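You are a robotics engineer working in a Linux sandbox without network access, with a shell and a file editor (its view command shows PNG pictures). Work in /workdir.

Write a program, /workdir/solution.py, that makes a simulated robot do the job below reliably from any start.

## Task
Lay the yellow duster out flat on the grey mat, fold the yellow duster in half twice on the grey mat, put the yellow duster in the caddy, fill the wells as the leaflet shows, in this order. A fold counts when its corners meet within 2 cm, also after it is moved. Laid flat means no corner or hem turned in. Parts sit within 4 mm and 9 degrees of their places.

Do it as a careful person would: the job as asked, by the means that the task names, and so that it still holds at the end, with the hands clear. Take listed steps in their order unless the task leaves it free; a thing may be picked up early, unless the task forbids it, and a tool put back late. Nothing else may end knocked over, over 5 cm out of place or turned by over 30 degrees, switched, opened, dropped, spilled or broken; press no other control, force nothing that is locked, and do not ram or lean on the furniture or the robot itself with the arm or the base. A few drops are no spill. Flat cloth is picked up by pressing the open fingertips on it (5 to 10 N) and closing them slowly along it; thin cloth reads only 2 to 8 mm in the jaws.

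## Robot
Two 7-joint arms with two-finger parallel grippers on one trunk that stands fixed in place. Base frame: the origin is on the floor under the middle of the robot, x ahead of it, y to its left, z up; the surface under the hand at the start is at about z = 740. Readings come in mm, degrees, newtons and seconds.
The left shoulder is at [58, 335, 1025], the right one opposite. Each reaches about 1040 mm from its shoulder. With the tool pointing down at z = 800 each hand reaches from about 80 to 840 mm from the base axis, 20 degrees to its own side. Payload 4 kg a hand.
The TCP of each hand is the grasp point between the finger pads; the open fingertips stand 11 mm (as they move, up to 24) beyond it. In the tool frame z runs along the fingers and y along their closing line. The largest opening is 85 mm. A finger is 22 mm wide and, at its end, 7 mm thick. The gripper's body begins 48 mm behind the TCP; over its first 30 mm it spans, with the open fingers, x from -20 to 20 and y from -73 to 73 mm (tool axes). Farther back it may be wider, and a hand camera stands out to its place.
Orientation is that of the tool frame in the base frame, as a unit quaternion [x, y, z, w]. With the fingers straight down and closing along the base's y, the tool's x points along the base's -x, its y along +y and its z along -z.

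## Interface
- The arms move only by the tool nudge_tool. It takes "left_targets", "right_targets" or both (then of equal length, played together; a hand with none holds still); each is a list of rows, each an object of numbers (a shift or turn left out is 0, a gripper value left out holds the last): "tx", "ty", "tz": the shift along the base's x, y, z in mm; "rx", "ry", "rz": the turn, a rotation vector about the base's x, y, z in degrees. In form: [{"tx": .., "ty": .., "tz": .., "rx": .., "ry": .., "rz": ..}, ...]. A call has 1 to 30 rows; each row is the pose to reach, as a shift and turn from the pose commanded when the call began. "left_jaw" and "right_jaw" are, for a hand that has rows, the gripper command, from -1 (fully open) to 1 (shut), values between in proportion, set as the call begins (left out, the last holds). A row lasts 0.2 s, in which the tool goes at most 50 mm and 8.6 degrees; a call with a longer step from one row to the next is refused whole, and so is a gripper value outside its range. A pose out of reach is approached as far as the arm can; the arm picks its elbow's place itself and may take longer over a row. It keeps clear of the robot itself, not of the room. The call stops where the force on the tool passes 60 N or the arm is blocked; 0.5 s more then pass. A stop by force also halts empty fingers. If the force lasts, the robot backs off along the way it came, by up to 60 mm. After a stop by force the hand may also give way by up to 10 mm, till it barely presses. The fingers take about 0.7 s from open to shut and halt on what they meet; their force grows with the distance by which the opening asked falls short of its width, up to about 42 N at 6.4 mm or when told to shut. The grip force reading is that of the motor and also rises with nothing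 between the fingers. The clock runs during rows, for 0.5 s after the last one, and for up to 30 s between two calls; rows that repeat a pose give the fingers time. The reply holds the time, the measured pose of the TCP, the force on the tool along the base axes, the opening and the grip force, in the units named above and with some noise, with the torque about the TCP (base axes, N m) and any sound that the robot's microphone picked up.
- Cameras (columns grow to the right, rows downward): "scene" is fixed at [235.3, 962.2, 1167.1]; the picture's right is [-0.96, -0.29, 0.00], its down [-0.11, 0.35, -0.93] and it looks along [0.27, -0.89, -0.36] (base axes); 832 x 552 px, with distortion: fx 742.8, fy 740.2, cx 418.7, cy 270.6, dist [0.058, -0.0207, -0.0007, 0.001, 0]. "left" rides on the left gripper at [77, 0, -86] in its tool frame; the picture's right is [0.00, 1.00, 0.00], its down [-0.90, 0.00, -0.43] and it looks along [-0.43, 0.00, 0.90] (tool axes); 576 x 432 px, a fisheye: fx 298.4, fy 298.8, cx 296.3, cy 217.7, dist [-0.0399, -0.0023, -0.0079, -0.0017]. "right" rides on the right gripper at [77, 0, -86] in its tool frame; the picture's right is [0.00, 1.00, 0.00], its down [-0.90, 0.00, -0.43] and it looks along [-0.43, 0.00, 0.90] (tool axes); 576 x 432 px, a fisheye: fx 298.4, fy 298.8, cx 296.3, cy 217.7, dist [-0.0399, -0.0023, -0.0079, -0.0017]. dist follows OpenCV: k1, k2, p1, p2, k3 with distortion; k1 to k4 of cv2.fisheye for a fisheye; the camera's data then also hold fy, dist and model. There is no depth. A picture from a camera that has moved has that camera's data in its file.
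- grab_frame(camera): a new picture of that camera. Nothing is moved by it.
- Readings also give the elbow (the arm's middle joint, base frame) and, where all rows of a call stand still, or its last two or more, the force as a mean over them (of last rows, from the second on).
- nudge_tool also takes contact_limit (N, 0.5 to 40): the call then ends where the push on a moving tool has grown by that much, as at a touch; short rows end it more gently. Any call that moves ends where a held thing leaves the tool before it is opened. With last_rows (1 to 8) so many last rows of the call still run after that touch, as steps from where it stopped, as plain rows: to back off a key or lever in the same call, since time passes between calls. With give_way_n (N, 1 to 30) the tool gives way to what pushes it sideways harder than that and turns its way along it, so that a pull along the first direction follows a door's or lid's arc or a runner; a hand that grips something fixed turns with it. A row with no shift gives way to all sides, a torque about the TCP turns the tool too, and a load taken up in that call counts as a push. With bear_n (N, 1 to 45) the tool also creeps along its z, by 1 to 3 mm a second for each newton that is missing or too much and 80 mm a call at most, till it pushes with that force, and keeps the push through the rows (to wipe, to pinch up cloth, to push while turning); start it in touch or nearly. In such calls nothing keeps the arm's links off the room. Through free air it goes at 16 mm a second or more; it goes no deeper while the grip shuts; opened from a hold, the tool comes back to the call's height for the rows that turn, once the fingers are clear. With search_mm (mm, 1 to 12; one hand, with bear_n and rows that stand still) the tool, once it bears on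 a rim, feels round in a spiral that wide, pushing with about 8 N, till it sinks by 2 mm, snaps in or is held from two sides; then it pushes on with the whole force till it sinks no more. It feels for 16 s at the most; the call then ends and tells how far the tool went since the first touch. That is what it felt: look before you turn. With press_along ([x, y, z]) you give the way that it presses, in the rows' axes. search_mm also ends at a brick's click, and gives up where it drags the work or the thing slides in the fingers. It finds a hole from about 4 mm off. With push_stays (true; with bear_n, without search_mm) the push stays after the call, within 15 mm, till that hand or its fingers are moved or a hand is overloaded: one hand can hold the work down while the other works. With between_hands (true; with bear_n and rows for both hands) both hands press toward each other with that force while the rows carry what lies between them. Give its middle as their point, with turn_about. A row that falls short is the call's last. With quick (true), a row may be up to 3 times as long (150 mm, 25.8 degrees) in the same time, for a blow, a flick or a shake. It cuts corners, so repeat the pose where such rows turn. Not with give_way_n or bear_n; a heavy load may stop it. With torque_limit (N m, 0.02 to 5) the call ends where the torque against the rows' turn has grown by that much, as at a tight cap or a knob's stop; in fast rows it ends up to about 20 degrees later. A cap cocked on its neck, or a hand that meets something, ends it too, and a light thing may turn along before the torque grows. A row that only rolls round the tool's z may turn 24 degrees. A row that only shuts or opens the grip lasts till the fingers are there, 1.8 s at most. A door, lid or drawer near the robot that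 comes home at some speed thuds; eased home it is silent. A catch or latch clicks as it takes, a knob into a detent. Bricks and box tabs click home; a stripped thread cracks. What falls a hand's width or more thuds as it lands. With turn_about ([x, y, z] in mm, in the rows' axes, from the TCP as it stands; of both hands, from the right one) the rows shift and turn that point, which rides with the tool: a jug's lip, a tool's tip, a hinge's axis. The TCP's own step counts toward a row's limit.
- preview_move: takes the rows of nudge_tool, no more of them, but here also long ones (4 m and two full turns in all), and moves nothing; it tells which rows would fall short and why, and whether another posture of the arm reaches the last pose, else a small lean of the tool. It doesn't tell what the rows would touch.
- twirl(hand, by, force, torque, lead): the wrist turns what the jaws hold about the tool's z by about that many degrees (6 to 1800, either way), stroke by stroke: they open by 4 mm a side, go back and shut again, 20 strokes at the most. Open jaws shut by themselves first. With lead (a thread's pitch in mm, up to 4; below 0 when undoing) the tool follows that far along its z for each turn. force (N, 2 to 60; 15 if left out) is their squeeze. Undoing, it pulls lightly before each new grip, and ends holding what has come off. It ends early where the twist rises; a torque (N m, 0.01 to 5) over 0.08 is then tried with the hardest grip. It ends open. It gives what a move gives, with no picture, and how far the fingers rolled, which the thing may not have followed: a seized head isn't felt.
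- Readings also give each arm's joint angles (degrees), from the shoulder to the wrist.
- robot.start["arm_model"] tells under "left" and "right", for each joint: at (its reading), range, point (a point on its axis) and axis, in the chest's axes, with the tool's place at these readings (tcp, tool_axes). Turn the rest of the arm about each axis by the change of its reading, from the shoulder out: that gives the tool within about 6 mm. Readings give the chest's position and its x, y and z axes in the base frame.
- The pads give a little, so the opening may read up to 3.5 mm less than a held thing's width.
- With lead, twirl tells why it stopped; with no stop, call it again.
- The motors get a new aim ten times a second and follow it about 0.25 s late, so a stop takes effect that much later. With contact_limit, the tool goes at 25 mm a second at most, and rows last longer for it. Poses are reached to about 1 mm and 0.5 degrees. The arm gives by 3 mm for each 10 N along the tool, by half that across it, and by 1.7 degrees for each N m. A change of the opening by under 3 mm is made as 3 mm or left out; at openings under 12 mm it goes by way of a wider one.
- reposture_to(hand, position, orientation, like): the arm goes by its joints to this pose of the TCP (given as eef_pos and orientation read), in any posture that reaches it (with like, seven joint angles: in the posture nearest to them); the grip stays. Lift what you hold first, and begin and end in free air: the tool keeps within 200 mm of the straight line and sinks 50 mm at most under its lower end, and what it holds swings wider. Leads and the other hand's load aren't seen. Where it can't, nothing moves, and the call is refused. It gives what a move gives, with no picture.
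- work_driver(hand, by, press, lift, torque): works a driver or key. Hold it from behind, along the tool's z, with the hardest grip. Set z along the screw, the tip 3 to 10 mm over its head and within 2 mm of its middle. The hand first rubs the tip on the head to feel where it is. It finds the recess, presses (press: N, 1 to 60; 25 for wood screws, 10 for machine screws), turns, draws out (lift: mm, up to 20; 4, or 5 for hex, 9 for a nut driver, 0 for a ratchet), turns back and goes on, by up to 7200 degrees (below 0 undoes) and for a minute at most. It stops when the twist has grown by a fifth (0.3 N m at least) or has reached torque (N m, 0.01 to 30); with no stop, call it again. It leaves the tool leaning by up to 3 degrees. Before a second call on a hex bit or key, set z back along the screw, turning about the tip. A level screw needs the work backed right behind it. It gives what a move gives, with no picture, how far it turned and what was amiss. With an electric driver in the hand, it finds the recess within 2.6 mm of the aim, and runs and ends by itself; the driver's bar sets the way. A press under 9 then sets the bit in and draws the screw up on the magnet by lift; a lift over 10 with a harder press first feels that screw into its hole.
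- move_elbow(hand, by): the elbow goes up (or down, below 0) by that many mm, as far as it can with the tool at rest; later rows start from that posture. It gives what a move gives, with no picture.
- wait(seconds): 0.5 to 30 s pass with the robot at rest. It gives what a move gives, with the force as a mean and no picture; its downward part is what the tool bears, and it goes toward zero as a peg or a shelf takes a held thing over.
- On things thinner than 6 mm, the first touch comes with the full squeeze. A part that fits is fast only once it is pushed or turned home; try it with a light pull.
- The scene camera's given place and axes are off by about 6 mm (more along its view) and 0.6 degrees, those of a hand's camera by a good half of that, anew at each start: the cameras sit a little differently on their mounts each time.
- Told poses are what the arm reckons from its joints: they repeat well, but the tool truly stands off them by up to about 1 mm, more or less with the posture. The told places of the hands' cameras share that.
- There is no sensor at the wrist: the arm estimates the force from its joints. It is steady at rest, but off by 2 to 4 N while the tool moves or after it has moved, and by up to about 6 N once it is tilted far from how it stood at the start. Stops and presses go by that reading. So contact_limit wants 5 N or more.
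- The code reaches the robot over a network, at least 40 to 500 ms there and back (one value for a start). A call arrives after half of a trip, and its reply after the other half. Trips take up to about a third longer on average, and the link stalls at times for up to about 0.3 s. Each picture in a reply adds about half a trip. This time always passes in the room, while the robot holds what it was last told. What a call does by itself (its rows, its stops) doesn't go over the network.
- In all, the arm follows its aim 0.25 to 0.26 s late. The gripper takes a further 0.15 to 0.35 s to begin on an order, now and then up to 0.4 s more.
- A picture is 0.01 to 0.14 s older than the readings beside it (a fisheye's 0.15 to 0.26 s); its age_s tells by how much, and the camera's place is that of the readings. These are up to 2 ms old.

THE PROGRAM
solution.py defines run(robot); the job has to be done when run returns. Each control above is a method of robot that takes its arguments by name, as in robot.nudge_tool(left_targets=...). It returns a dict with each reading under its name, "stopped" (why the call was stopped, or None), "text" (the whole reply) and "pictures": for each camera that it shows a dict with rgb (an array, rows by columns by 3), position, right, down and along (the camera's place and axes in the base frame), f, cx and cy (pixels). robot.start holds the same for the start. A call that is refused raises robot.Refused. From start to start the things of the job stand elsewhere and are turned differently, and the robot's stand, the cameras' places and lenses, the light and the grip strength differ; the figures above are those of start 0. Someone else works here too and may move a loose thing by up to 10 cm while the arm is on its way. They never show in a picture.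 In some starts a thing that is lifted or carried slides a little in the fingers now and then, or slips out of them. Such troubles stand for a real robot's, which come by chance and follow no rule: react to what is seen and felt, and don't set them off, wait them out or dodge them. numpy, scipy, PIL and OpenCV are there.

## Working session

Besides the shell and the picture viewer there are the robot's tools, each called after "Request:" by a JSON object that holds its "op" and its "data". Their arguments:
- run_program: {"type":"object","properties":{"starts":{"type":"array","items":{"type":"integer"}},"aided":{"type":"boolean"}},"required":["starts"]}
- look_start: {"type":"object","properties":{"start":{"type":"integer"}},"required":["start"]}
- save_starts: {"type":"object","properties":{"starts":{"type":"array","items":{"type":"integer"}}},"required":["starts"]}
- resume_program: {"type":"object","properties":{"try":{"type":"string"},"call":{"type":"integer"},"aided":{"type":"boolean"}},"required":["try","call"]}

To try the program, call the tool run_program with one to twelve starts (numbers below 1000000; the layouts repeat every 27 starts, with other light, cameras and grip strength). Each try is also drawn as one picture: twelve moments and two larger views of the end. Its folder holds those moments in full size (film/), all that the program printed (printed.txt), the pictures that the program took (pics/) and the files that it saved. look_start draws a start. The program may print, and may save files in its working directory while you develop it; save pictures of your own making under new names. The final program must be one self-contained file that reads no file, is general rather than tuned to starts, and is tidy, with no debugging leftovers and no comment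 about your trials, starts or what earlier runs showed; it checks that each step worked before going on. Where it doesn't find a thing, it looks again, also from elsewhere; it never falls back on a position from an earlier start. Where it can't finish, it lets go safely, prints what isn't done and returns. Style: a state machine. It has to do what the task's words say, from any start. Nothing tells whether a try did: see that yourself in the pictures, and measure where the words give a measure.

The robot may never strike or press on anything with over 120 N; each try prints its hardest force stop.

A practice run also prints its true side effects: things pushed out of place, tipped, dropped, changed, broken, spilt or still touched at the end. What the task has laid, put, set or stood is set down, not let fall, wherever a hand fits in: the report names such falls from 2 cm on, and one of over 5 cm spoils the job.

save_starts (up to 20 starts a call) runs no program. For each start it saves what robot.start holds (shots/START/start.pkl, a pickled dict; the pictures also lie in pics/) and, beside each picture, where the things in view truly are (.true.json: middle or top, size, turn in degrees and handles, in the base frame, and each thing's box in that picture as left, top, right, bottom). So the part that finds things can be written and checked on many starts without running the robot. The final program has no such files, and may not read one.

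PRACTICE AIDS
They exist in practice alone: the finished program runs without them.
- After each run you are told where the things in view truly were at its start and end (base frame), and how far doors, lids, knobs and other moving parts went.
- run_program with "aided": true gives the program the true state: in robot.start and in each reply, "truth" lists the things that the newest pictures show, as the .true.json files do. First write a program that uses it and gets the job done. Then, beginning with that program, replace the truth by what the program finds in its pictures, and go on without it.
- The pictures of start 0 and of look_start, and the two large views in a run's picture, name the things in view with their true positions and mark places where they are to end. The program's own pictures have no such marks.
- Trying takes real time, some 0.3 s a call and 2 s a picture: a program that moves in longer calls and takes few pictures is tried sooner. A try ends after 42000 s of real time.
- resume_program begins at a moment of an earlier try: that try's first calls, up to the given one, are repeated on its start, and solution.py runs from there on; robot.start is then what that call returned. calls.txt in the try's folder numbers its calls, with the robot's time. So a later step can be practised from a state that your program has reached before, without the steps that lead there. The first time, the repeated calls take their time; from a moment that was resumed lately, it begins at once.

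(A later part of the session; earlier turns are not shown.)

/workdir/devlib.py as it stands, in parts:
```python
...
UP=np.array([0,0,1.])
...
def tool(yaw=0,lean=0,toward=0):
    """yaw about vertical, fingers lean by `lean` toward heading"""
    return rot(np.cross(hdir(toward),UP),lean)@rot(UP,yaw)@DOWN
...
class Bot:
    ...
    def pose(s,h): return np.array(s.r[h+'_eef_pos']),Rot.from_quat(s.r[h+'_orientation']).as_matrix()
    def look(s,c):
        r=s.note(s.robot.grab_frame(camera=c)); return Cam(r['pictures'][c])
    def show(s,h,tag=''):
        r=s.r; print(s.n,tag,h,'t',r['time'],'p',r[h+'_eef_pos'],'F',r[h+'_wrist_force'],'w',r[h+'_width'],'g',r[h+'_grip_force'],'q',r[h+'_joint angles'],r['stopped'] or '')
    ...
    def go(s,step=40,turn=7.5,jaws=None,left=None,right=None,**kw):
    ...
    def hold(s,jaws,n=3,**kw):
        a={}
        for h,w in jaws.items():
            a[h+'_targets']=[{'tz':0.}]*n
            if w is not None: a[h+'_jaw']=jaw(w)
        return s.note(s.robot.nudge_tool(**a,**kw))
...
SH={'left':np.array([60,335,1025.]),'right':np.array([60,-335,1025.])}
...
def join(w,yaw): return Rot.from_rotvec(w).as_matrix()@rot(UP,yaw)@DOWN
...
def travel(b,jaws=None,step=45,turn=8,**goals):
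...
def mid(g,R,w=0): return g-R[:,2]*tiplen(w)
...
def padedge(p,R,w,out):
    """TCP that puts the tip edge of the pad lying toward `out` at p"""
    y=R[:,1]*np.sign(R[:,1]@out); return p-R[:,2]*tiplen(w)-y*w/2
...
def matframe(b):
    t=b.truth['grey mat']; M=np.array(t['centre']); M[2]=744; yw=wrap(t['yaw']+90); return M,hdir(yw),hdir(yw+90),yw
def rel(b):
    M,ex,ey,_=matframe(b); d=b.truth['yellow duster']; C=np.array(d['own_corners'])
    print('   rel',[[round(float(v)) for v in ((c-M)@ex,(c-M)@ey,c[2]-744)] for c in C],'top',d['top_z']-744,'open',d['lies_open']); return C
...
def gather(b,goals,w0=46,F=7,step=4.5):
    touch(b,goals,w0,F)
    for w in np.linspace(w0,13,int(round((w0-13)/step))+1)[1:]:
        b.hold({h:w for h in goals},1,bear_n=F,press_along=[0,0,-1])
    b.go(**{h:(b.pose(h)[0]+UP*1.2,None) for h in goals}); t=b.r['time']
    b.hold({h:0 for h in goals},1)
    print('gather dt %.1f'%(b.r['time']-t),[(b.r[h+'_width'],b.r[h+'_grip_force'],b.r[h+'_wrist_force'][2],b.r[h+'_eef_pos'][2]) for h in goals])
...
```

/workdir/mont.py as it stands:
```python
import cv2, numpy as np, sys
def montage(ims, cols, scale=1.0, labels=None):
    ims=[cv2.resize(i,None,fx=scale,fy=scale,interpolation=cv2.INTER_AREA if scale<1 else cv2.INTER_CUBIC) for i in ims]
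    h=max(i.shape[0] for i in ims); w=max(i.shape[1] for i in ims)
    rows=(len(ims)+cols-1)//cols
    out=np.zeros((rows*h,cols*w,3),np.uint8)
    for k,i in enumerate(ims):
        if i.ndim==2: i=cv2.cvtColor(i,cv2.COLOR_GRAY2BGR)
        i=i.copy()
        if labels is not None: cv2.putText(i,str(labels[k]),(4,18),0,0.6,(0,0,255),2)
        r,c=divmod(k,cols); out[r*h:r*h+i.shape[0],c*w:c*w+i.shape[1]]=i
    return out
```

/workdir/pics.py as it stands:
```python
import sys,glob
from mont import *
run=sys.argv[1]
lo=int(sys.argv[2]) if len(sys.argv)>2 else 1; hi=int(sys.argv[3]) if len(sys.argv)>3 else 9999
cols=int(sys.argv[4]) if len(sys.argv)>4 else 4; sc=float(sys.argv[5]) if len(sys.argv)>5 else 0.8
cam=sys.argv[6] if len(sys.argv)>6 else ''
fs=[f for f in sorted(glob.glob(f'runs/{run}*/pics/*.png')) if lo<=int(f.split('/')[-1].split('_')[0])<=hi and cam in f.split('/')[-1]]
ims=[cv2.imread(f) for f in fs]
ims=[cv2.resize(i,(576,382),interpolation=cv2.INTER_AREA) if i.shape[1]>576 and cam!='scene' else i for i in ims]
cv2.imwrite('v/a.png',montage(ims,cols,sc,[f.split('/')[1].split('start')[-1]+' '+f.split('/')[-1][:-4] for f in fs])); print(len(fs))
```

```bash
cd /workdir; python - <<'EOF'
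import cv2
from mont import *
fs=['090_left','096_left','101_left','091_right','097_right','105_right']
ims=[cv2.imread(f'runs/056_start11/pics/{f}.png')[150:432,170:450] for f in fs]
cv2.imwrite('v/a.png',montage(ims,3,2,fs))
EOF
for r in 041 043 044 045 046 047 048 049 050; do d=$(ls -d runs/${r}_*|head -1); echo "=== $d $(tail -1 $d/calls.txt)"; grep -E "duster|rel" $d/printed.txt | tail -3 | cut -c1-200; done
```

```text
=== runs/041_start11 68 95.7 s grab_frame
   rel [[-118, -203, -3], [-128, 95, 1], [-131, 90, 5], [-115, -203, -3]] top 18.0 open 0.51
   duster [[491.0, -311.0, 741.0], [461.0, -14.0, 745.0], [458.0, -19.0, 749.0], [494.0, -311.0, 741.0]] open 0.51 top 762.0
   rel [[-118, -203, -3], [-128, 95, 1], [-131, 90, 5], [-115, -203, -3]] top 18.0 open 0.51
=== runs/043_start11 79 125.2 s grab_frame
   rel [[-113, -184, 1], [-125, 116, 1], [-123, 104, 5], [-126, -185, -1]] top 35.0 open 0.46
   rel [[-113, -184, 1], [-125, 116, 1], [-123, 104, 5], [-121, -185, -1]] top 36.0 open 0.46
   rel [[-113, -184, 1], [-125, 116, 1], [-123, 104, 5], [-119, -187, -2]] top 36.0 open 0.46
=== runs/044_start11 47 75.8 s grab_frame
   rel [[21, -189, -1], [16, 111, 2], [10, 121, 1], [16, -174, 1]] top 15.0 open 0.53
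   duster [[629.0, -287.0, 743.0], [603.0, 12.0, 746.0], [597.0, 21.0, 745.0], [623.0, -272.0, 745.0]] open 0.53 top 759.0
   rel [[21, -189, -1], [16, 111, 2], [10, 121, 1], [16, -174, 1]] top 15.0 open 0.53
=== runs/045_start11 57 90.1 s grab_frame
   rel [[25, -189, 0], [20, 110, 1], [9, 116, 1], [18, -175, 1]] top 23.0 open 0.49
   duster [[632.0, -283.0, 746.0], [602.0, 15.0, 746.0], [596.0, 17.0, 745.0], [625.0, -273.0, 745.0]] open 0.52 top 759.0
   rel [[24, -185, 2], [15, 114, 2], [9, 117, 1], [18, -175, 1]] top 15.0 open 0.52
=== runs/046_start11 61 107.9 s grab_frame
   rel [[23, -193, 1], [20, 108, 2], [10, 119, 1], [11, -179, 1]] top 21.0 open 0.52
   duster [[630.0, -286.0, 746.0], [601.0, 12.0, 746.0], [597.0, 19.0, 745.0], [618.0, -278.0, 745.0]] open 0.53 top 758.0
   rel [[22, -188, 2], [14, 111, 2], [10, 119, 1], [11, -179, 1]] top 14.0 open 0.53
=== runs/047_start11 59 90.8 s grab_frame
   rel [[75, -6, 2], [-129, 160, 3], [-136, 159, 13], [-155, -1, 1]] top 67.0 open 0.36
   rel [[75, -6, 1], [-128, 161, 2], [-135, 160, 13], [-155, -1, 1]] top 65.0 open 0.36
   rel [[75, -6, 1], [-129, 161, 3], [-135, 160, 13], [-155, -1, 1]] top 65.0 open 0.36
=== runs/048_start11 48 74.9 s grab_frame
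   rel [[-118, -199, -2], [-148, 102, 1], [-155, 120, 1], [-140, -156, 1]] top 25.0 open 0.51
   rel [[-111, -202, -3], [-148, 98, 1], [-150, 116, 1], [-139, -158, 1]] top 24.0 open 0.52
    assert np.linalg.norm(d)<25; drag(b,{h:d},3,4); b.show(h); b.look(h); rel(b)
=== runs/049_start11 119 151.9 s grab_frame
   rel [[134, -159, 1], [140, 140, 1], [-127, 153, 1], [-127, -144, 1]] top 16.0 open 0.91
   rel [[137, -156, 1], [134, 144, 1], [-127, 152, 1], [-124, -146, 1]] top 17.0 open 0.9
   rel [[131, -161, 1], [139, 141, 2], [-126, 147, 1], [-111, -151, 1]] top 25.0 open 0.88
=== runs/050_start11 69 100.8 s grab_frame
   rel [[-155, -188, 1], [-150, 113, 1], [-165, 112, 1], [-153, -187, 2]] top 21.0 open 0.52
   rel [[-155, -188, 1], [-150, 113, 1], [-165, 112, 1], [-154, -188, 2]] top 21.0 open 0.52
   rel [[-155, -188, 1], [-150, 113, 1], [-166, 112, 1], [-154, -187, 2]] top 21.0 open 0.52
```

View /workdir/v/a.png

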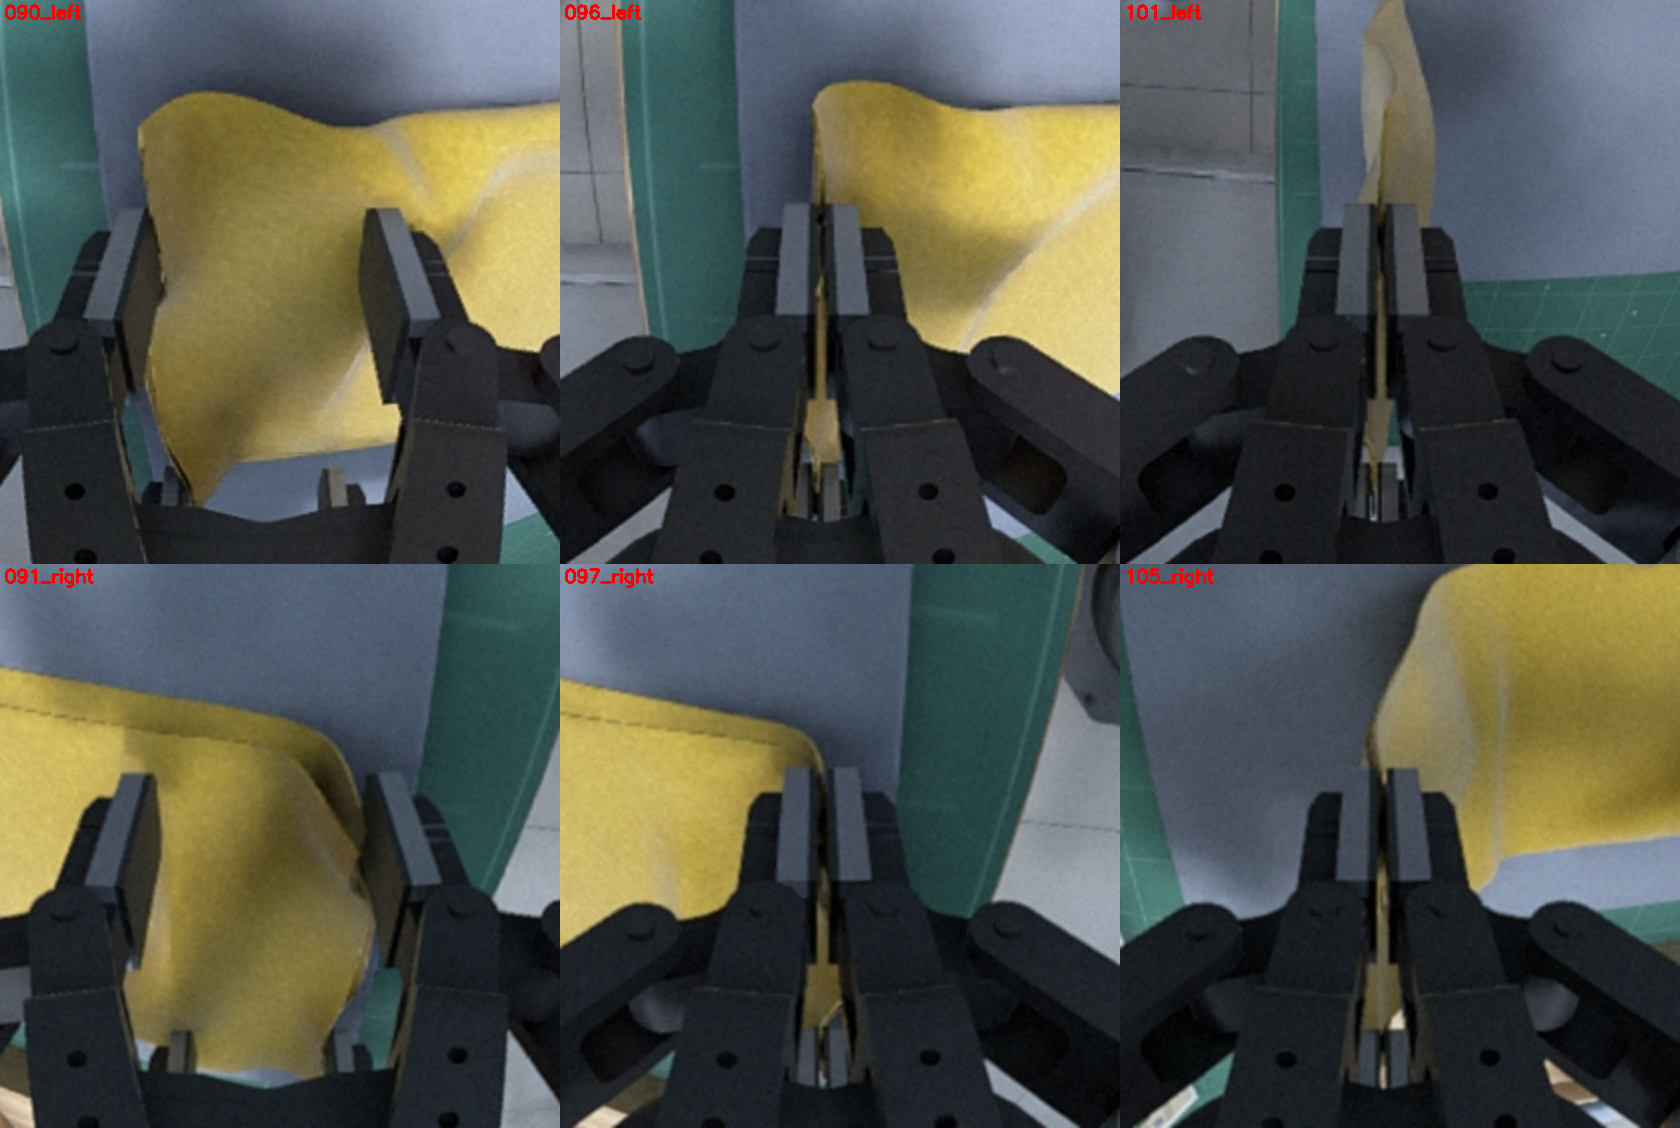

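```bash
cd /workdir; cat > solution.py <<'EOF'
import sys; sys.path.insert(0,'/workdir')
from devlib import *
def run(robot):
    b=Bot(robot); b.hold({'left':None},1); b.look('left')
    M,ex,ey,yw=matframe(b); C=rel(b)
    D=lambda v: dict(zip(SH,v)); sg=D((1,-1))
    R=lambda h,l=0: tool(yw+180-90*sg[h],l,yw+180)
    g=D(((C[1]+C[2])/2-ey*16,(C[0]+C[3])/2+ey*16))
    for h in SH: g[h][2]=745
    travel(b,**{h:(g[h]+UP*120,R(h)) for h in SH})
    gather(b,{h:(g[h],R(h)) for h in SH}); b.look('left'); b.look('right'); rel(b)
    assert min(b.r[h+'_width'] for h in SH)>1.8
    half=np.linalg.norm(g['left']-g['right'])/2; xs=-185+140; L=136; y0=15
    at=lambda h,x,z,l=0: (mid(M+ex*x+ey*(sg[h]*half+y0)+UP*z,R(h,l)),R(h,l))
    b.go(**{h:[(b.pose(h)[0]+UP*100,None),at(h,xs-L-50,L+25)] for h in SH},step=20); b.look('left'); b.look('scene'); rel(b)
    b.go(**{h:[at(h,xs-L-40,L-6),at(h,xs-L+30,L-54,5)] for h in SH},step=10); b.look('left'); b.look('right'); rel(b)
    b.go(**{h:[at(h,xs-45,28,10),at(h,xs-25,10,10)] for h in SH},step=10); b.look('left'); b.look('right'); C=rel(b)
    x=D((xs-25,xs-25)); K=D(((1,2),(0,3)))
    for k in range(3):
        for h in SH: x[h]+=max(0,-186-np.mean([(C[i]-M)@ex for i in K[h]]))*.9
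        b.go(**{h:at(h,x[h],8,10) for h in SH},step=4); b.look('left'); C=rel(b); print(x)
    b.go(**{h:at(h,x[h]+6,6,10) for h in SH},jaws={h:16 for h in SH},step=4)
    b.go(**{h:[at(h,x[h]+30,8,10),at(h,x[h]+35,80,5)] for h in SH},step=10)
    b.look('left'); b.look('right'); C=rel(b)
EOF
```

```text
(no output)
```

Request:
{"op": "resume_program", "data": {"try": "013_start11", "call": 23, "aided": true}}

```text
start 11: the program ran to its end; ended at 90 s after 36 calls; force stops 0; side effects: none; picture: runs/057_start11/film.png
truly, at the start (base frame, mm): yellow duster middle [735.0, -456.0, 741.0], its own corners [[940.0, -536.0, 741.0], [815.0, -261.0, 742.0], [538.0, -385.0, 741.0], [680.0, -540.0, 749.0]], 98% lying open; grey mat top [595.0, -100.0, 744.0], turned -86.0 degrees; caddy top [531.0, 220.0, 746.0], turned -90.0 degrees; caddy middle [580.0, 220.0, 755.0], turned -90.0 degrees; silver paint bottle middle [399.0, 395.0, 755.0], turned -94.0 degrees; gold paint bottle middle [690.0, 477.0, 783.0], turned -159.0 degrees; black paint bottle middle [715.0, 368.0, 783.0], turned -123.0 degrees; white glue bottle middle [648.0, 558.0, 757.0], turned -7.0 degrees; red paint dauber middle [423.0, 445.0, 770.0], turned -60.0 degrees; blue paint dauber middle [628.0, 443.0, 776.0], turned 170.0 degrees; green paint dauber middle [520.0, 338.0, 769.0], turned 103.0 degrees; orange paint dauber middle [580.0, 337.0, 770.0], turned 56.0 degrees; grey mat middle [595.0, -100.0, 742.0], turned -86.0 degrees; bottle board middle [595.0, 422.0, 743.0], turned -93.0 degrees
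truly, at the end (base frame, mm): yellow duster middle [480.0, -93.0, 746.0], its own corners [[417.0, -253.0, 744.0], [401.0, 47.0, 745.0], [398.0, 51.0, 746.0], [424.0, -245.0, 746.0]], 53% lying open; grey mat top [595.0, -100.0, 744.0], turned -86.0 degrees; caddy top [531.0, 220.0, 746.0], turned -90.0 degrees; caddy middle [580.0, 220.0, 755.0], turned -90.0 degrees; silver paint bottle middle [399.0, 395.0, 755.0], turned -94.0 degrees; gold paint bottle middle [690.0, 477.0, 783.0], turned -159.0 degrees; black paint bottle middle [715.0, 368.0, 783.0], turned -123.0 degrees; white glue bottle middle [648.0, 558.0, 757.0], turned -7.0 degrees; red paint dauber middle [423.0, 445.0, 770.0], turned -60.0 degrees; blue paint dauber middle [628.0, 443.0, 776.0], turned 170.0 degrees; green paint dauber middle [520.0, 338.0, 769.0], turned 103.0 degrees; orange paint dauber middle [580.0, 337.0, 770.0], turned 56.0 degrees; grey mat middle [595.0, -100.0, 742.0], turned -86.0 degrees; caddy leaflet middle [908.0, 171.0, 873.0], turned -87.0 degrees; bottle board middle [595.0, 422.0, 743.0], turned -93.0 degrees
   rel [[148, -158, 1], [151, 144, 2], [-145, 157, 1], [-151, -140, 1]] top 5.0 open 1.0
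gather dt 5.8 [(2.1, 38.8, 5.8, 769.1), (2.4, 7.5, 7.5, 769.3)]
   rel [[132, -160, 1], [140, 139, 1], [-132, 154, 1], [-131, -144, 1]] top 16.0 open 0.92
   rel [[-230, -141, 21], [-231, 156, 23], [-239, 165, 23], [-236, -131, 29]] top 171.0 open 0.09
   rel [[-226, -140, -3], [-212, 157, -33], [-215, 163, -36], [-241, -127, -4]] top 95.0 open 0.33
   rel [[-204, -140, -3], [-200, 160, -3], [-204, 165, -3], [-199, -132, -1]] top 23.0 open 0.51
   rel [[-191, -141, 0], [-188, 161, 1], [-191, 165, 1], [-185, -132, 1]] top 22.0 open 0.51
{'left': np.float64(-55.458533867909196), 'right': np.float64(-56.05271198226239)}
   rel [[-189, -141, 0], [-184, 160, 1], [-188, 165, 1], [-183, -133, 1]] top 21.0 open 0.51
{'left': np.float64(-52.20244412761114), 'right': np.float64(-54.25721758836648)}
   rel [[-189, -140, 0], [-183, 160, 1], [-187, 165, 1], [-183, -133, 1]] top 22.0 open 0.51
{'left': np.float64(-52.08868114563153), 'right': np.float64(-54.25721758836648)}
   rel [[-188, -140, 0], [-183, 160, 1], [-186, 164, 2], [-181, -133, 2]] top 16.0 open 0.53
```

```bash
cd /workdir; cat pr.sh; bash pr.sh 057; python pics.py 057_start11 1 999 5 0.6
```

```text
#!/bin/bash
# compact print of a run
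sed -e 's/ q \[.*//' -e 's/\.0\([],]\)/\1/g' runs/$1*/printed.txt | cut -c1-${2:-140}
   rel [[148, -158, 1], [151, 144, 2], [-145, 157, 1], [-151, -140, 1]] top 5.0 open 1.0
gather dt 5.8 [(2.1, 38.8, 5.8, 769.1), (2.4, 7.5, 7.5, 769.3)]
   rel [[132, -160, 1], [140, 139, 1], [-132, 154, 1], [-131, -144, 1]] top 16.0 open 0.92
   rel [[-230, -141, 21], [-231, 156, 23], [-239, 165, 23], [-236, -131, 29]] top 171.0 open 0.09
   rel [[-226, -140, -3], [-212, 157, -33], [-215, 163, -36], [-241, -127, -4]] top 95.0 open 0.33
   rel [[-204, -140, -3], [-200, 160, -3], [-204, 165, -3], [-199, -132, -1]] top 23.0 open 0.51
   rel [[-191, -141, 0], [-188, 161, 1], [-191, 165, 1], [-185, -132, 1]] top 22.0 open 0.51
{'left': np.float64(-55.458533867909196), 'right': np.float64(-56.05271198226239)}
   rel [[-189, -141, 0], [-184, 160, 1], [-188, 165, 1], [-183, -133, 1]] top 21.0 open 0.51
{'left': np.float64(-52.20244412761114), 'right': np.float64(-54.25721758836648)}
   rel [[-189, -140, 0], [-183, 160, 1], [-187, 165, 1], [-183, -133, 1]] top 22.0 open 0.51
{'left': np.float64(-52.08868114563153), 'right': np.float64(-54.25721758836648)}
   rel [[-188, -140, 0], [-183, 160, 1], [-186, 164, 2], [-181, -133, 2]] top 16.0 open 0.53
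14
```

View /workdir/v/a.png

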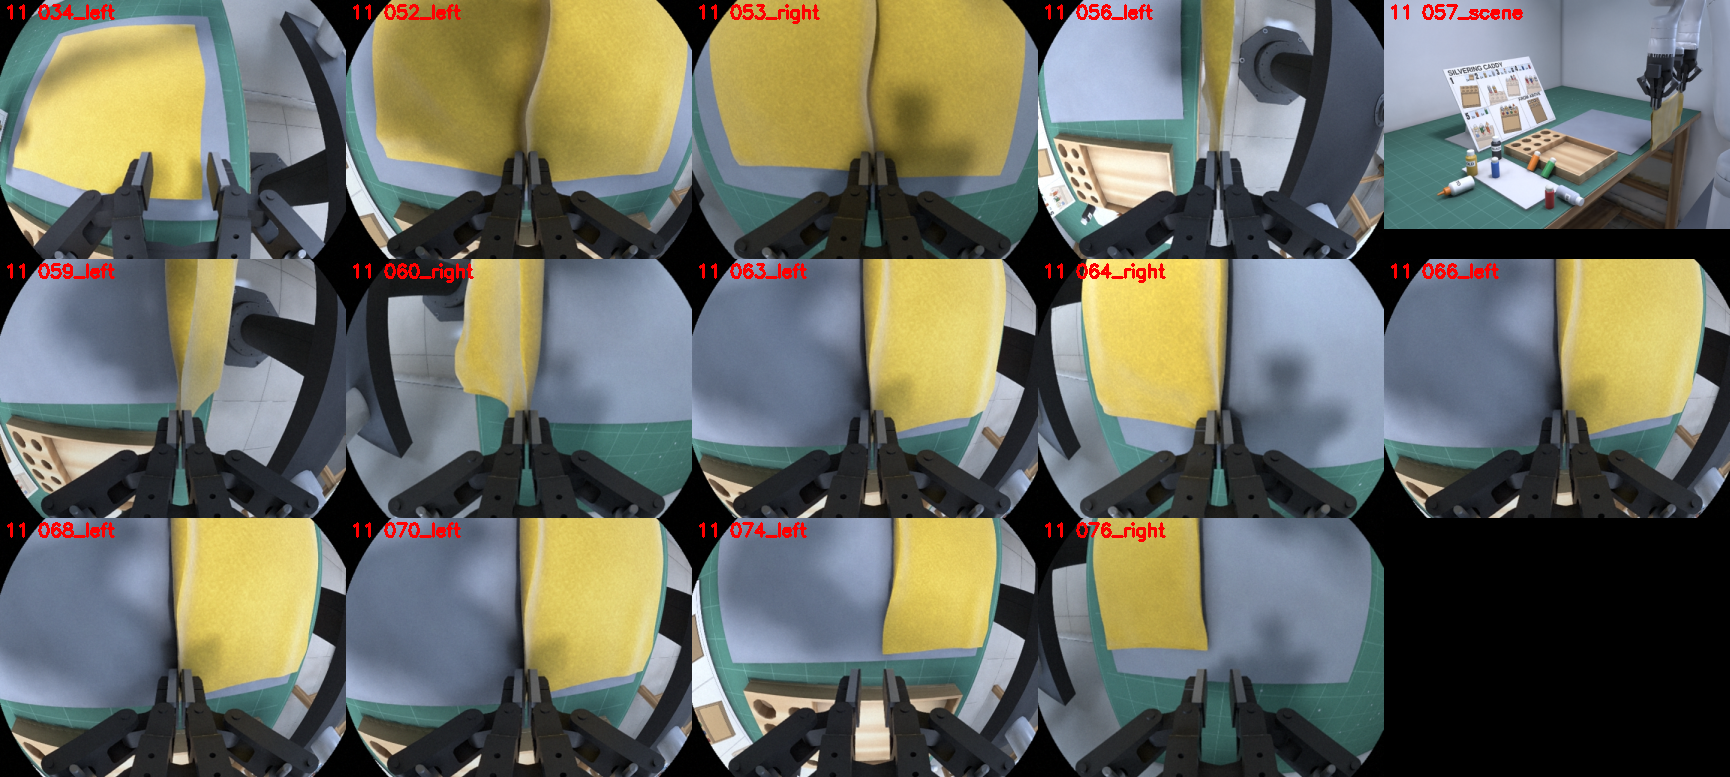

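```bash
cd /workdir; tail -1 runs/057_start11/calls.txt; cat > solution.py <<'EOF'
import sys; sys.path.insert(0,'/workdir')
from devlib import *
def run(robot):
    b=Bot(robot); b.hold({'left':None},1); b.look('left')
    M,ex,ey,yw=matframe(b); C=rel(b)
    P=lambda x,y,z=0: M+ex*x+ey*y+UP*z
    T=lambda yaw,lx,ly: join(np.radians(-lx*ey+ly*ex),yw+yaw)
    lam=10; z0=7*np.sin(np.radians(lam))
    RL=T(90,10,-6); RR=T(180,-4,10)
    atl=lambda x,z,w=44: (padedge(P(-180+x,-119,z+z0-4),RL,w,-ex),RL)
    atr=lambda y,z,w=50: (padedge(P(-58,-137+y,z+z0),RR,w,-ey),RR)
    travel(b,right=atr(-40,120),jaws={'right':50})
    travel(b,left=atl(-13,60),jaws={'left':44})
    b.go(left=atl(-15,0),right=atr(-12,0),step=12); b.show('left'); b.show('right'); b.look('left'); b.look('right')
    b.go(left=atl(0,0),right=atr(0,0),step=1.5)
    b.go(left=[atl(3,4),atl(14,17)],right=[atr(3,2),atr(14,13)],step=1.5); b.look('left'); b.look('right'); rel(b)
    for w in (28,14,0):
        b.go(left=atl(16,17,w),right=atr(16,13,w),step=3,jaws={h:w for h in SH})
    for h in SH: b.show(h); b.look(h)
    C=rel(b)
    def at(yl,yr,z,yaw,l,r,xl=-164):
        A=T(yaw,*l); B=T(180,*r)
        return (mid(P(xl,yl,z),A),A),(mid(P(-58,yr,z),B),B)
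    def go(*S,**k):
        b.go(left=[s[0] for s in S],right=[s[1] for s in S],step=12,turn=6,**k); b.look('left'); b.look('right'); rel(b)
        for h in SH: b.show(h)
    go(at(-100,-105,45,115,(15,-15),(-10,10)),at(-65,-65,75,150,(22,-15),(-15,12)))
    go(at(-10,-10,90,180,(25,-15),(-15,12))); b.look('scene')
    go(at(55,55,75,215,(22,-15),(-12,8)),at(110,110,45,250,(15,-12),(-8,0)))
    go(at(142,145,22,270,(15,-8),(-6,-8),-168),at(147,152,9,270,(15,-8),(-6,-10),-175))
    go(at(147,162,12,270,(15,-8),(-6,-10),-187),jaws={h:28 for h in SH})
    go(at(147,174,22,270,(15,-8),(-6,-10),-198),at(147,180,100,270,(15,-8),(-6,-10),-200))
EOF
```

```text
59 89.5 s grab_frame
```

Request:
{"op": "resume_program", "data": {"try": "057_start11", "call": 59, "aided": true}}

```text
start 11: the program ran to its end; ended at 134 s after 35 calls; force stops 0; side effects: none; picture: runs/058_start11/film.png
truly, at the start (base frame, mm): yellow duster middle [735.0, -456.0, 741.0], its own corners [[940.0, -536.0, 741.0], [815.0, -261.0, 742.0], [538.0, -385.0, 741.0], [680.0, -540.0, 749.0]], 98% lying open; grey mat top [595.0, -100.0, 744.0], turned -86.0 degrees; caddy top [531.0, 220.0, 746.0], turned -90.0 degrees; caddy middle [580.0, 220.0, 755.0], turned -90.0 degrees; silver paint bottle middle [399.0, 395.0, 755.0], turned -94.0 degrees; gold paint bottle middle [690.0, 477.0, 783.0], turned -159.0 degrees; black paint bottle middle [715.0, 368.0, 783.0], turned -123.0 degrees; white glue bottle middle [648.0, 558.0, 757.0], turned -7.0 degrees; red paint dauber middle [423.0, 445.0, 770.0], turned -60.0 degrees; blue paint dauber middle [628.0, 443.0, 776.0], turned 170.0 degrees; green paint dauber middle [520.0, 338.0, 769.0], turned 103.0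 degrees; orange paint dauber middle [580.0, 337.0, 770.0], turned 56.0 degrees; grey mat middle [595.0, -100.0, 742.0], turned -86.0 degrees; bottle board middle [595.0, 422.0, 743.0], turned -93.0 degrees
truly, at the end (base frame, mm): yellow duster middle [459.0, -17.0, 753.0], its own corners [[398.0, 52.0, 757.0], [402.0, 48.0, 744.0], [398.0, 53.0, 745.0], [394.0, 40.0, 759.0]], 26% lying open; grey mat top [597.0, -100.0, 744.0], turned -86.0 degrees; caddy top [531.0, 220.0, 746.0], turned -90.0 degrees; caddy middle [580.0, 220.0, 755.0], turned -90.0 degrees; silver paint bottle middle [399.0, 395.0, 755.0], turned -94.0 degrees; gold paint bottle middle [690.0, 477.0, 783.0], turned -159.0 degrees; black paint bottle middle [715.0, 368.0, 783.0], turned -123.0 degrees; white glue bottle middle [648.0, 558.0, 757.0], turned -7.0 degrees; red paint dauber middle [423.0, 445.0, 770.0], turned -60.0 degrees; blue paint dauber middle [628.0, 443.0, 776.0], turned 170.0 degrees; green paint dauber middle [520.0, 338.0, 769.0], turned 103.0 degrees; orange paint dauber middle [580.0, 337.0, 770.0], turned 56.0 degrees; grey mat middle [597.0, -100.0, 742.0], turned -86.0 degrees; bottle board middle [595.0, 422.0, 743.0], turned -93.0 degrees; caddy leaflet middle [908.0, 171.0, 873.0], turned -87.0 degrees
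] w 50.4 g 0.2 q [4.6, 47.1, -0.7, 91.8, -13.3, 45.7, 8.6] 
   rel [[-169, -134, 31], [-184, 161, 1], [-187, 165, 1], [-166, -126, 28]] top 31.0 open 0.51
14  left t 114.4 p [435.3, -227.9, 782.5] F [2.7, -0.4, 1.7] w 2.1 g 38.8 q [58.4, 57.1, -0.7, 65.1, 8.8, 48.3, 21.8] 
15  right t 114.4 p [547.6, -228.6, 782.6] F [0.1, 1.6, -0.9] w 0.0 g 28.9 q [4.9, 45.7, -0.8, 91.8, -13.2, 46.7, 8.1] 
   rel [[-169, -128, 34], [-184, 161, 1], [-187, 165, 2], [-169, -123, 31]] top 34.0 open 0.51
   rel [[-164, -66, 96], [-184, 161, 1], [-187, 165, 2], [-169, -62, 91]] top 96.0 open 0.45
19  left t 118.1 p [427.0, -170.8, 840.2] F [1.7, 0.2, 0.5] w 2.1 g 39.1 q [74.6, 42.5, 23.2, 95.1, -6.2, 21.4, -28.7] 
19  right t 118.1 p [548.6, -173.2, 841.3] F [-2.2, -0.7, -1.6] w 0.0 g 28.7 q [9.3, 48.7, -0.8, 73.9, -13.4, 71.9, -0.1] 
   rel [[-164, -5, 111], [-184, 161, 1], [-187, 165, 2], [-170, -5, 106]] top 111.0 open 0.38
22  left t 120.8 p [421.2, -115.9, 856.0] F [3.0, -0.7, 0.2] w 2.1 g 38.8 q [80.6, 37.8, 32.3, 106.7, -16.8, 14.9, -47.3] 
22  right t 120.8 p [543.8, -118.3, 857.4] F [-1.0, -0.4, -0.1] w 0.0 g 29.5 q [14.4, 48.4, -1.4, 71.1, -14.1, 73.6, -5.8] 
   rel [[-167, 126, 60], [-184, 161, 1], [-186, 166, 1], [-170, 116, 59]] top 60.0 open 0.27
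26  left t 125.5 p [416.8, 2.8, 811.3] F [2.4, -1.0, 0.8] w 2.1 g 39.2 q [62.8, 34.6, 25.8, 118.6, -50.2, 15.2, -70.4] 
26  right t 125.5 p [533.0, 5.9, 812.3] F [1.6, -0.9, -1.2] w 0.0 g 28.7 q [34.8, 54.4, 4.0, 64.3, -7.9, 68.8, -24.8] 
   rel [[-181, 163, 25], [-184, 161, 1], [-189, 166, 2], [-181, 152, 25]] top 49.0 open 0.25
29  left t 128.2 p [403.9, 37.7, 777.1] F [2.9, -0.7, 4.5] w 2.1 g 38.7 q [63.8, 38.2, 26.9, 122.6, -59.2, 11.8, -81.0] 
29  right t 128.2 p [529.2, 52.0, 776.9] F [1.6, 0.3, -1.2] w 0.0 g 29.3 q [44.6, 63.6, 8.7, 51.4, -3.1, 76.0, -34.8] 
   rel [[-188, 166, 13], [-184, 161, 0], [-188, 167, 1], [-193, 154, 15]] top 48.0 open 0.26
32  left t 130.1 p [391.2, 36.0, 777.7] F [3.5, -0.7, -0.1] w 27.9 g 0.0 q [64.2, 37.3, 25.7, 124.0, -60.1, 10.7, -81.0] 
32  right t 130.1 p [527.6, 61.5, 779.6] F [1.2, -0.3, -1.4] w 27.9 g 0.0 q [45.1, 64.2, 8.7, 49.4, -3.2, 77.4, -35.4] 
   rel [[-188, 166, 13], [-184, 161, 0], [-188, 167, 1], [-193, 154, 15]] top 48.0 open 0.26
35  left t 133.4 p [379.0, 35.3, 867.0] F [2.2, -0.3, 0.7] w 27.9 g 0.1 q [85.3, 29.1, 52.2, 121.7, -40.9, 28.3, -100.0] 
35  right t 133.4 p [526.9, 80.4, 867.8] F [2.0, 0.8, -0.8] w 27.9 g 0.1 q [45.5, 61.4, 8.5, 38.8, -3.3, 90.8, -36.3]
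```

```bash
cd /workdir; python pics.py 058_start11 1 999 5 0.62
```

```text
21
```

View /workdir/v/a.png

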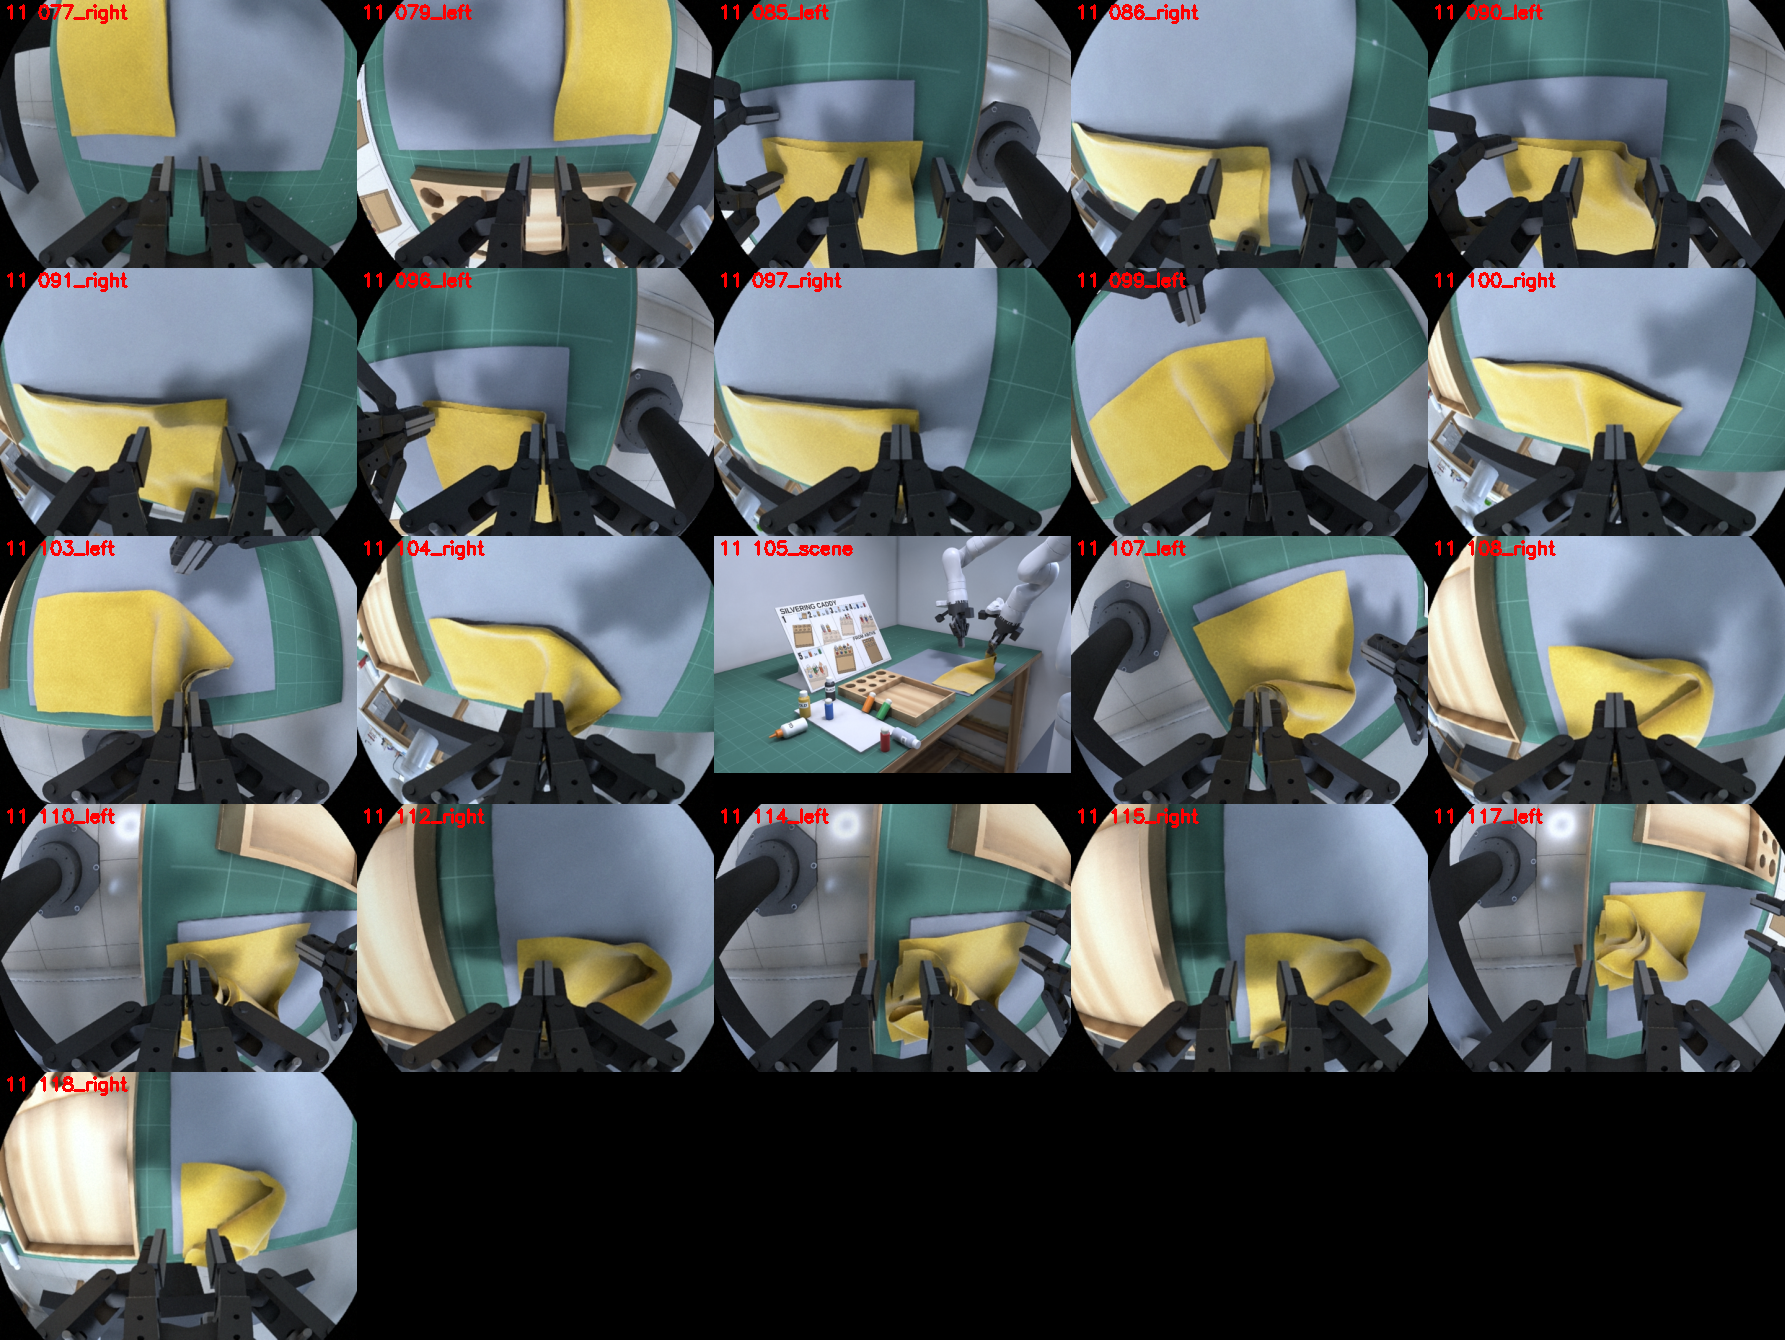

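```bash
cd /workdir; cat > solution.py <<'EOF'
import sys; sys.path.insert(0,'/workdir')
from devlib import *
def run(robot):
    b=Bot(robot); b.hold({'left':None},1); b.look('left')
    M,ex,ey,yw=matframe(b); C=rel(b)
    P=lambda x,y,z=0: M+ex*x+ey*y+UP*z
    T=lambda yaw,lx,ly: join(np.radians(-lx*ey+ly*ex),yw+yaw)
    lam=10; z0=7*np.sin(np.radians(lam))
    RL=T(90,10,-6); RR=T(270,0,4)
    atl=lambda x,z,w=44: (padedge(P(-180+x,-119,z+z0-4),RL,w,-ex),RL)
    atr=lambda z,w: (padedge(P(-62,-121,z),RR,w,-ex),RR)
    travel(b,right=atr(120,34),jaws={'right':34})
    travel(b,left=atl(-13,60),jaws={'left':44})
    b.go(left=atl(-15,0),right=atr(2,34),step=12); b.show('left'); b.show('right'); b.look('left'); b.look('right')
    b.go(left=atl(0,0),right=atr(1,34),step=1.5)
    b.go(left=[atl(3,4),atl(14,17)],step=1.5); b.look('left'); b.look('right'); rel(b)
    for w in (28,14,0):
        b.go(left=atl(16,17,w),step=3,jaws={'left':w})
    for w in (26,19,12,0):
        b.go(right=atr(1 if w else 2,w),step=2,jaws={'right':w}); b.show('right'); b.look('right')
    for h in SH: b.show(h); b.look(h)
    C=rel(b); assert b.r['right_width']>1
    def at(y,z,yaw,l,r,xl=-164,xr=-60):
        A=T(yaw,*l); B=T(360-yaw,*r)
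        return (mid(P(xl,y,z),A),A),(mid(P(xr,y,z),B),B)
    def go(*S,**k):
        b.go(left=[s[0] for s in S],right=[s[1] for s in S],step=12,turn=6,**k); b.look('left'); b.look('right'); rel(b)
        for h in SH: b.show(h)
    go(at(-105,45,115,(15,-15),(-10,10)),at(-65,80,150,(22,-15),(-15,12)))
    go(at(-10,100,180,(25,-15),(-15,12))); b.look('scene')
    go(at(55,85,215,(22,-15),(-12,8)),at(110,50,250,(15,-12),(-8,0)))
    go(at(145,24,270,(15,-8),(-10,0),-168,-56),at(149,9,270,(15,-8),(-10,0),-175,-50))
    go(at(149,12,270,(15,-8),(-10,0),-187,-38),jaws={h:28 for h in SH})
    go(at(149,22,270,(15,-8),(-10,0),-198,-25),at(149,100,270,(15,-8),(-6,0),-200,-25))
EOF
```

```text
(no output)
```

Request:
{"op": "resume_program", "data": {"try": "057_start11", "call": 59, "aided": true}}

```text
start 11: the program ran to its end; ended at 140 s after 43 calls; force stops 0; side effects: none; picture: runs/059_start11/film.png
truly, at the start (base frame, mm): yellow duster middle [735.0, -456.0, 741.0], its own corners [[940.0, -536.0, 741.0], [815.0, -261.0, 742.0], [538.0, -385.0, 741.0], [680.0, -540.0, 749.0]], 98% lying open; grey mat top [595.0, -100.0, 744.0], turned -86.0 degrees; caddy top [531.0, 220.0, 746.0], turned -90.0 degrees; caddy middle [580.0, 220.0, 755.0], turned -90.0 degrees; silver paint bottle middle [399.0, 395.0, 755.0], turned -94.0 degrees; gold paint bottle middle [690.0, 477.0, 783.0], turned -159.0 degrees; black paint bottle middle [715.0, 368.0, 783.0], turned -123.0 degrees; white glue bottle middle [648.0, 558.0, 757.0], turned -7.0 degrees; red paint dauber middle [423.0, 445.0, 770.0], turned -60.0 degrees; blue paint dauber middle [628.0, 443.0, 776.0], turned 170.0 degrees; green paint dauber middle [520.0, 338.0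, 769.0], turned 103.0 degrees; orange paint dauber middle [580.0, 337.0, 770.0], turned 56.0 degrees; grey mat middle [595.0, -100.0, 742.0], turned -86.0 degrees; bottle board middle [595.0, 422.0, 743.0], turned -93.0 degrees
truly, at the end (base frame, mm): yellow duster middle [480.0, -10.0, 748.0], its own corners [[423.0, 74.0, 752.0], [402.0, 47.0, 745.0], [402.0, 51.0, 746.0], [419.0, 65.0, 749.0]], 26% lying open; grey mat top [597.0, -100.0, 744.0], turned -86.0 degrees; caddy top [531.0, 220.0, 746.0], turned -90.0 degrees; caddy middle [580.0, 220.0, 755.0], turned -90.0 degrees; silver paint bottle middle [399.0, 395.0, 755.0], turned -94.0 degrees; gold paint bottle middle [690.0, 477.0, 783.0], turned -159.0 degrees; black paint bottle middle [715.0, 368.0, 783.0], turned -123.0 degrees; white glue bottle middle [648.0, 558.0, 757.0], turned -7.0 degrees; red paint dauber middle [423.0, 445.0, 770.0], turned -60.0 degrees; blue paint dauber middle [628.0, 443.0, 776.0], turned 170.0 degrees; green paint dauber middle [520.0, 338.0, 769.0], turned 103.0 degrees; orange paint dauber middle [580.0, 337.0, 770.0], turned 56.0 degrees; grey mat middle [597.0, -100.0, 742.0], turned -86.0 degrees; caddy leaflet middle [908.0, 171.0, 873.0], turned -87.0 degrees; bottle board middle [595.0, 422.0, 743.0], turned -93.0 degrees
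2, 13.6, 39.9, 72.5] 
21  right t 118.9 p [547.3, -227.3, 770.1] F [3.9, -0.3, 6.5] w 2.1 g 39.5 q [-1.7, 46.1, -17.5, 96.8, 14.0, 37.7, 72.5] 
22  left t 118.9 p [437.8, -227.6, 783.7] F [5.3, 0.7, 2.7] w 2.1 g 39.8 q [58.0, 57.1, -0.8, 65.0, 8.7, 48.2, 22.4] 
23  right t 118.9 p [547.3, -227.3, 770.1] F [3.9, -0.3, 6.5] w 2.1 g 39.5 q [-1.7, 46.1, -17.5, 96.8, 14.0, 37.7, 72.5] 
   rel [[-164, -134, 11], [-184, 160, 1], [-187, 164, 1], [-168, -125, 38]] top 38.0 open 0.5
   rel [[-150, -73, 80], [-184, 160, 1], [-186, 164, 1], [-167, -61, 102]] top 102.0 open 0.41
27  left t 123.1 p [428.8, -169.7, 844.6] F [8.4, -0.1, 0.6] w 2.1 g 39.2 q [74.2, 41.9, 23.0, 95.4, -6.5, 21.1, -28.6] 
27  right t 123.1 p [538.7, -175.2, 841.2] F [-6.3, -0.5, -1.8] w 2.1 g 39.3 q [5.0, 48.8, -8.6, 74.8, -8.1, 71.5, 26.3] 
   rel [[-146, -11, 103], [-184, 160, 1], [-187, 164, 1], [-172, -4, 120]] top 120.0 open 0.33
30  left t 125.8 p [424.5, -115.1, 866.4] F [12.3, 0.1, 2.1] w 2.1 g 38.8 q [81.3, 36.9, 33.5, 106.4, -16.2, 15.7, -47.6] 
30  right t 125.8 p [540.2, -118.0, 866.6] F [-11.2, -1.9, -1.9] w 2.1 g 38.7 q [14.8, 47.7, -1.1, 70.6, -14.0, 75.2, -6.4] 
   rel [[-157, 119, 45], [-184, 160, 1], [-187, 164, 1], [-172, 112, 69]] top 69.0 open 0.28
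34  left t 130.3 p [415.3, 1.6, 817.1] F [10.8, -0.9, 1.3] w 2.4 g 39.0 q [62.9, 33.5, 25.4, 119.4, -51.2, 14.1, -69.4] 
34  right t 130.3 p [531.2, 5.9, 817.8] F [-7.7, -1.0, 0.1] w 2.1 g 38.3 q [43.0, 55.3, 20.6, 63.7, -20.4, 72.5, -87.5] 
   rel [[-165, 163, 6], [-184, 160, 0], [-186, 163, 2], [-177, 154, 30]] top 30.0 open 0.26
37  left t 133.0 p [408.4, 39.8, 778.2] F [16.1, -0.1, 2.7] w 2.7 g 38.9 q [61.4, 37.6, 24.2, 123.2, -61.4, 9.4, -78.2] 
37  right t 133.0 p [534.6, 46.6, 775.3] F [-15.1, -1.5, -1.1] w 2.1 g 38.4 q [44.8, 63.4, 23.5, 54.7, -26.1, 75.9, -108.9] 
   rel [[-161, 186, 8], [-184, 160, 1], [-184, 164, 2], [-166, 177, 5]] top 21.0 open 0.26
40  left t 135.4 p [381.2, 37.1, 774.6] F [2.2, 0.0, 0.3] w 27.9 g 0.0 q [63.9, 37.3, 25.5, 124.3, -60.3, 12.3, -80.0] 
40  right t 135.4 p [561.2, 43.3, 782.7] F [0.7, 1.4, -1.5] w 27.9 g 0.0 q [43.0, 64.1, 23.8, 51.1, -26.0, 76.5, -108.6] 
   rel [[-161, 186, 8], [-184, 160, 1], [-184, 164, 2], [-166, 177, 5]] top 21.0 open 0.26
43  left t 138.7 p [378.4, 37.6, 866.4] F [0.9, -0.2, -0.2] w 27.9 g 0.0 q [84.9, 28.7, 51.9, 122.4, -41.5, 27.6, -98.6] 
43  right t 138.7 p [561.6, 48.1, 867.8] F [1.1, 0.0, -1.1] w 27.9 g 0.0 q [44.9, 57.7, 26.8, 48.9, -24.9, 82.9, -110.3]
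```

```bash
cd /workdir; bash pr.sh 059 | head -14; python pics.py 059_start11 84 999 5 0.62
```

```text
   rel [[-188, -140, 0], [-183, 160, 1], [-186, 164, 2], [-181, -133, 2]] top 16.0 open 0.53
5  left t 97.0 p [425.9, -228, 767] F [1.3, 0.4, 3.7] w 44.1 g 0.3
5  right t 97.0 p [559.5, -226.1, 770] F [2.2, 0.3, 0] w 34.5 g 0.0
   rel [[-175, -140, 13], [-184, 160, 1], [-187, 164, 2], [-175, -130, 22]] top 24.0 open 0.52
15  right t 112.6 p [553.9, -224.8, 769.6] F [-0.3, 1.2, 6.1] w 26.7 g 1.7
17  right t 114.7 p [550.2, -225.3, 770.1] F [-2.7, 2.5, 8.1] w 19.2 g 1.7
19  right t 116.7 p [547.1, -225.9, 770.2] F [-4.3, 0.9, 12.8] w 12.0 g 2.6
21  right t 118.9 p [547.3, -227.3, 770.1] F [3.9, -0.3, 6.5] w 2.1 g 39.5
22  left t 118.9 p [437.8, -227.6, 783.7] F [5.3, 0.7, 2.7] w 2.1 g 39.8
23  right t 118.9 p [547.3, -227.3, 770.1] F [3.9, -0.3, 6.5] w 2.1 g 39.5
   rel [[-164, -134, 11], [-184, 160, 1], [-187, 164, 1], [-168, -125, 38]] top 38.0 open 0.5
   rel [[-150, -73, 80], [-184, 160, 1], [-186, 164, 1], [-167, -61, 102]] top 102.0 open 0.41
27  left t 123.1 p [428.8, -169.7, 844.6] F [8.4, -0.1, 0.6] w 2.1 g 39.2
27  right t 123.1 p [538.7, -175.2, 841.2] F [-6.3, -0.5, -1.8] w 2.1 g 39.3
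23
```

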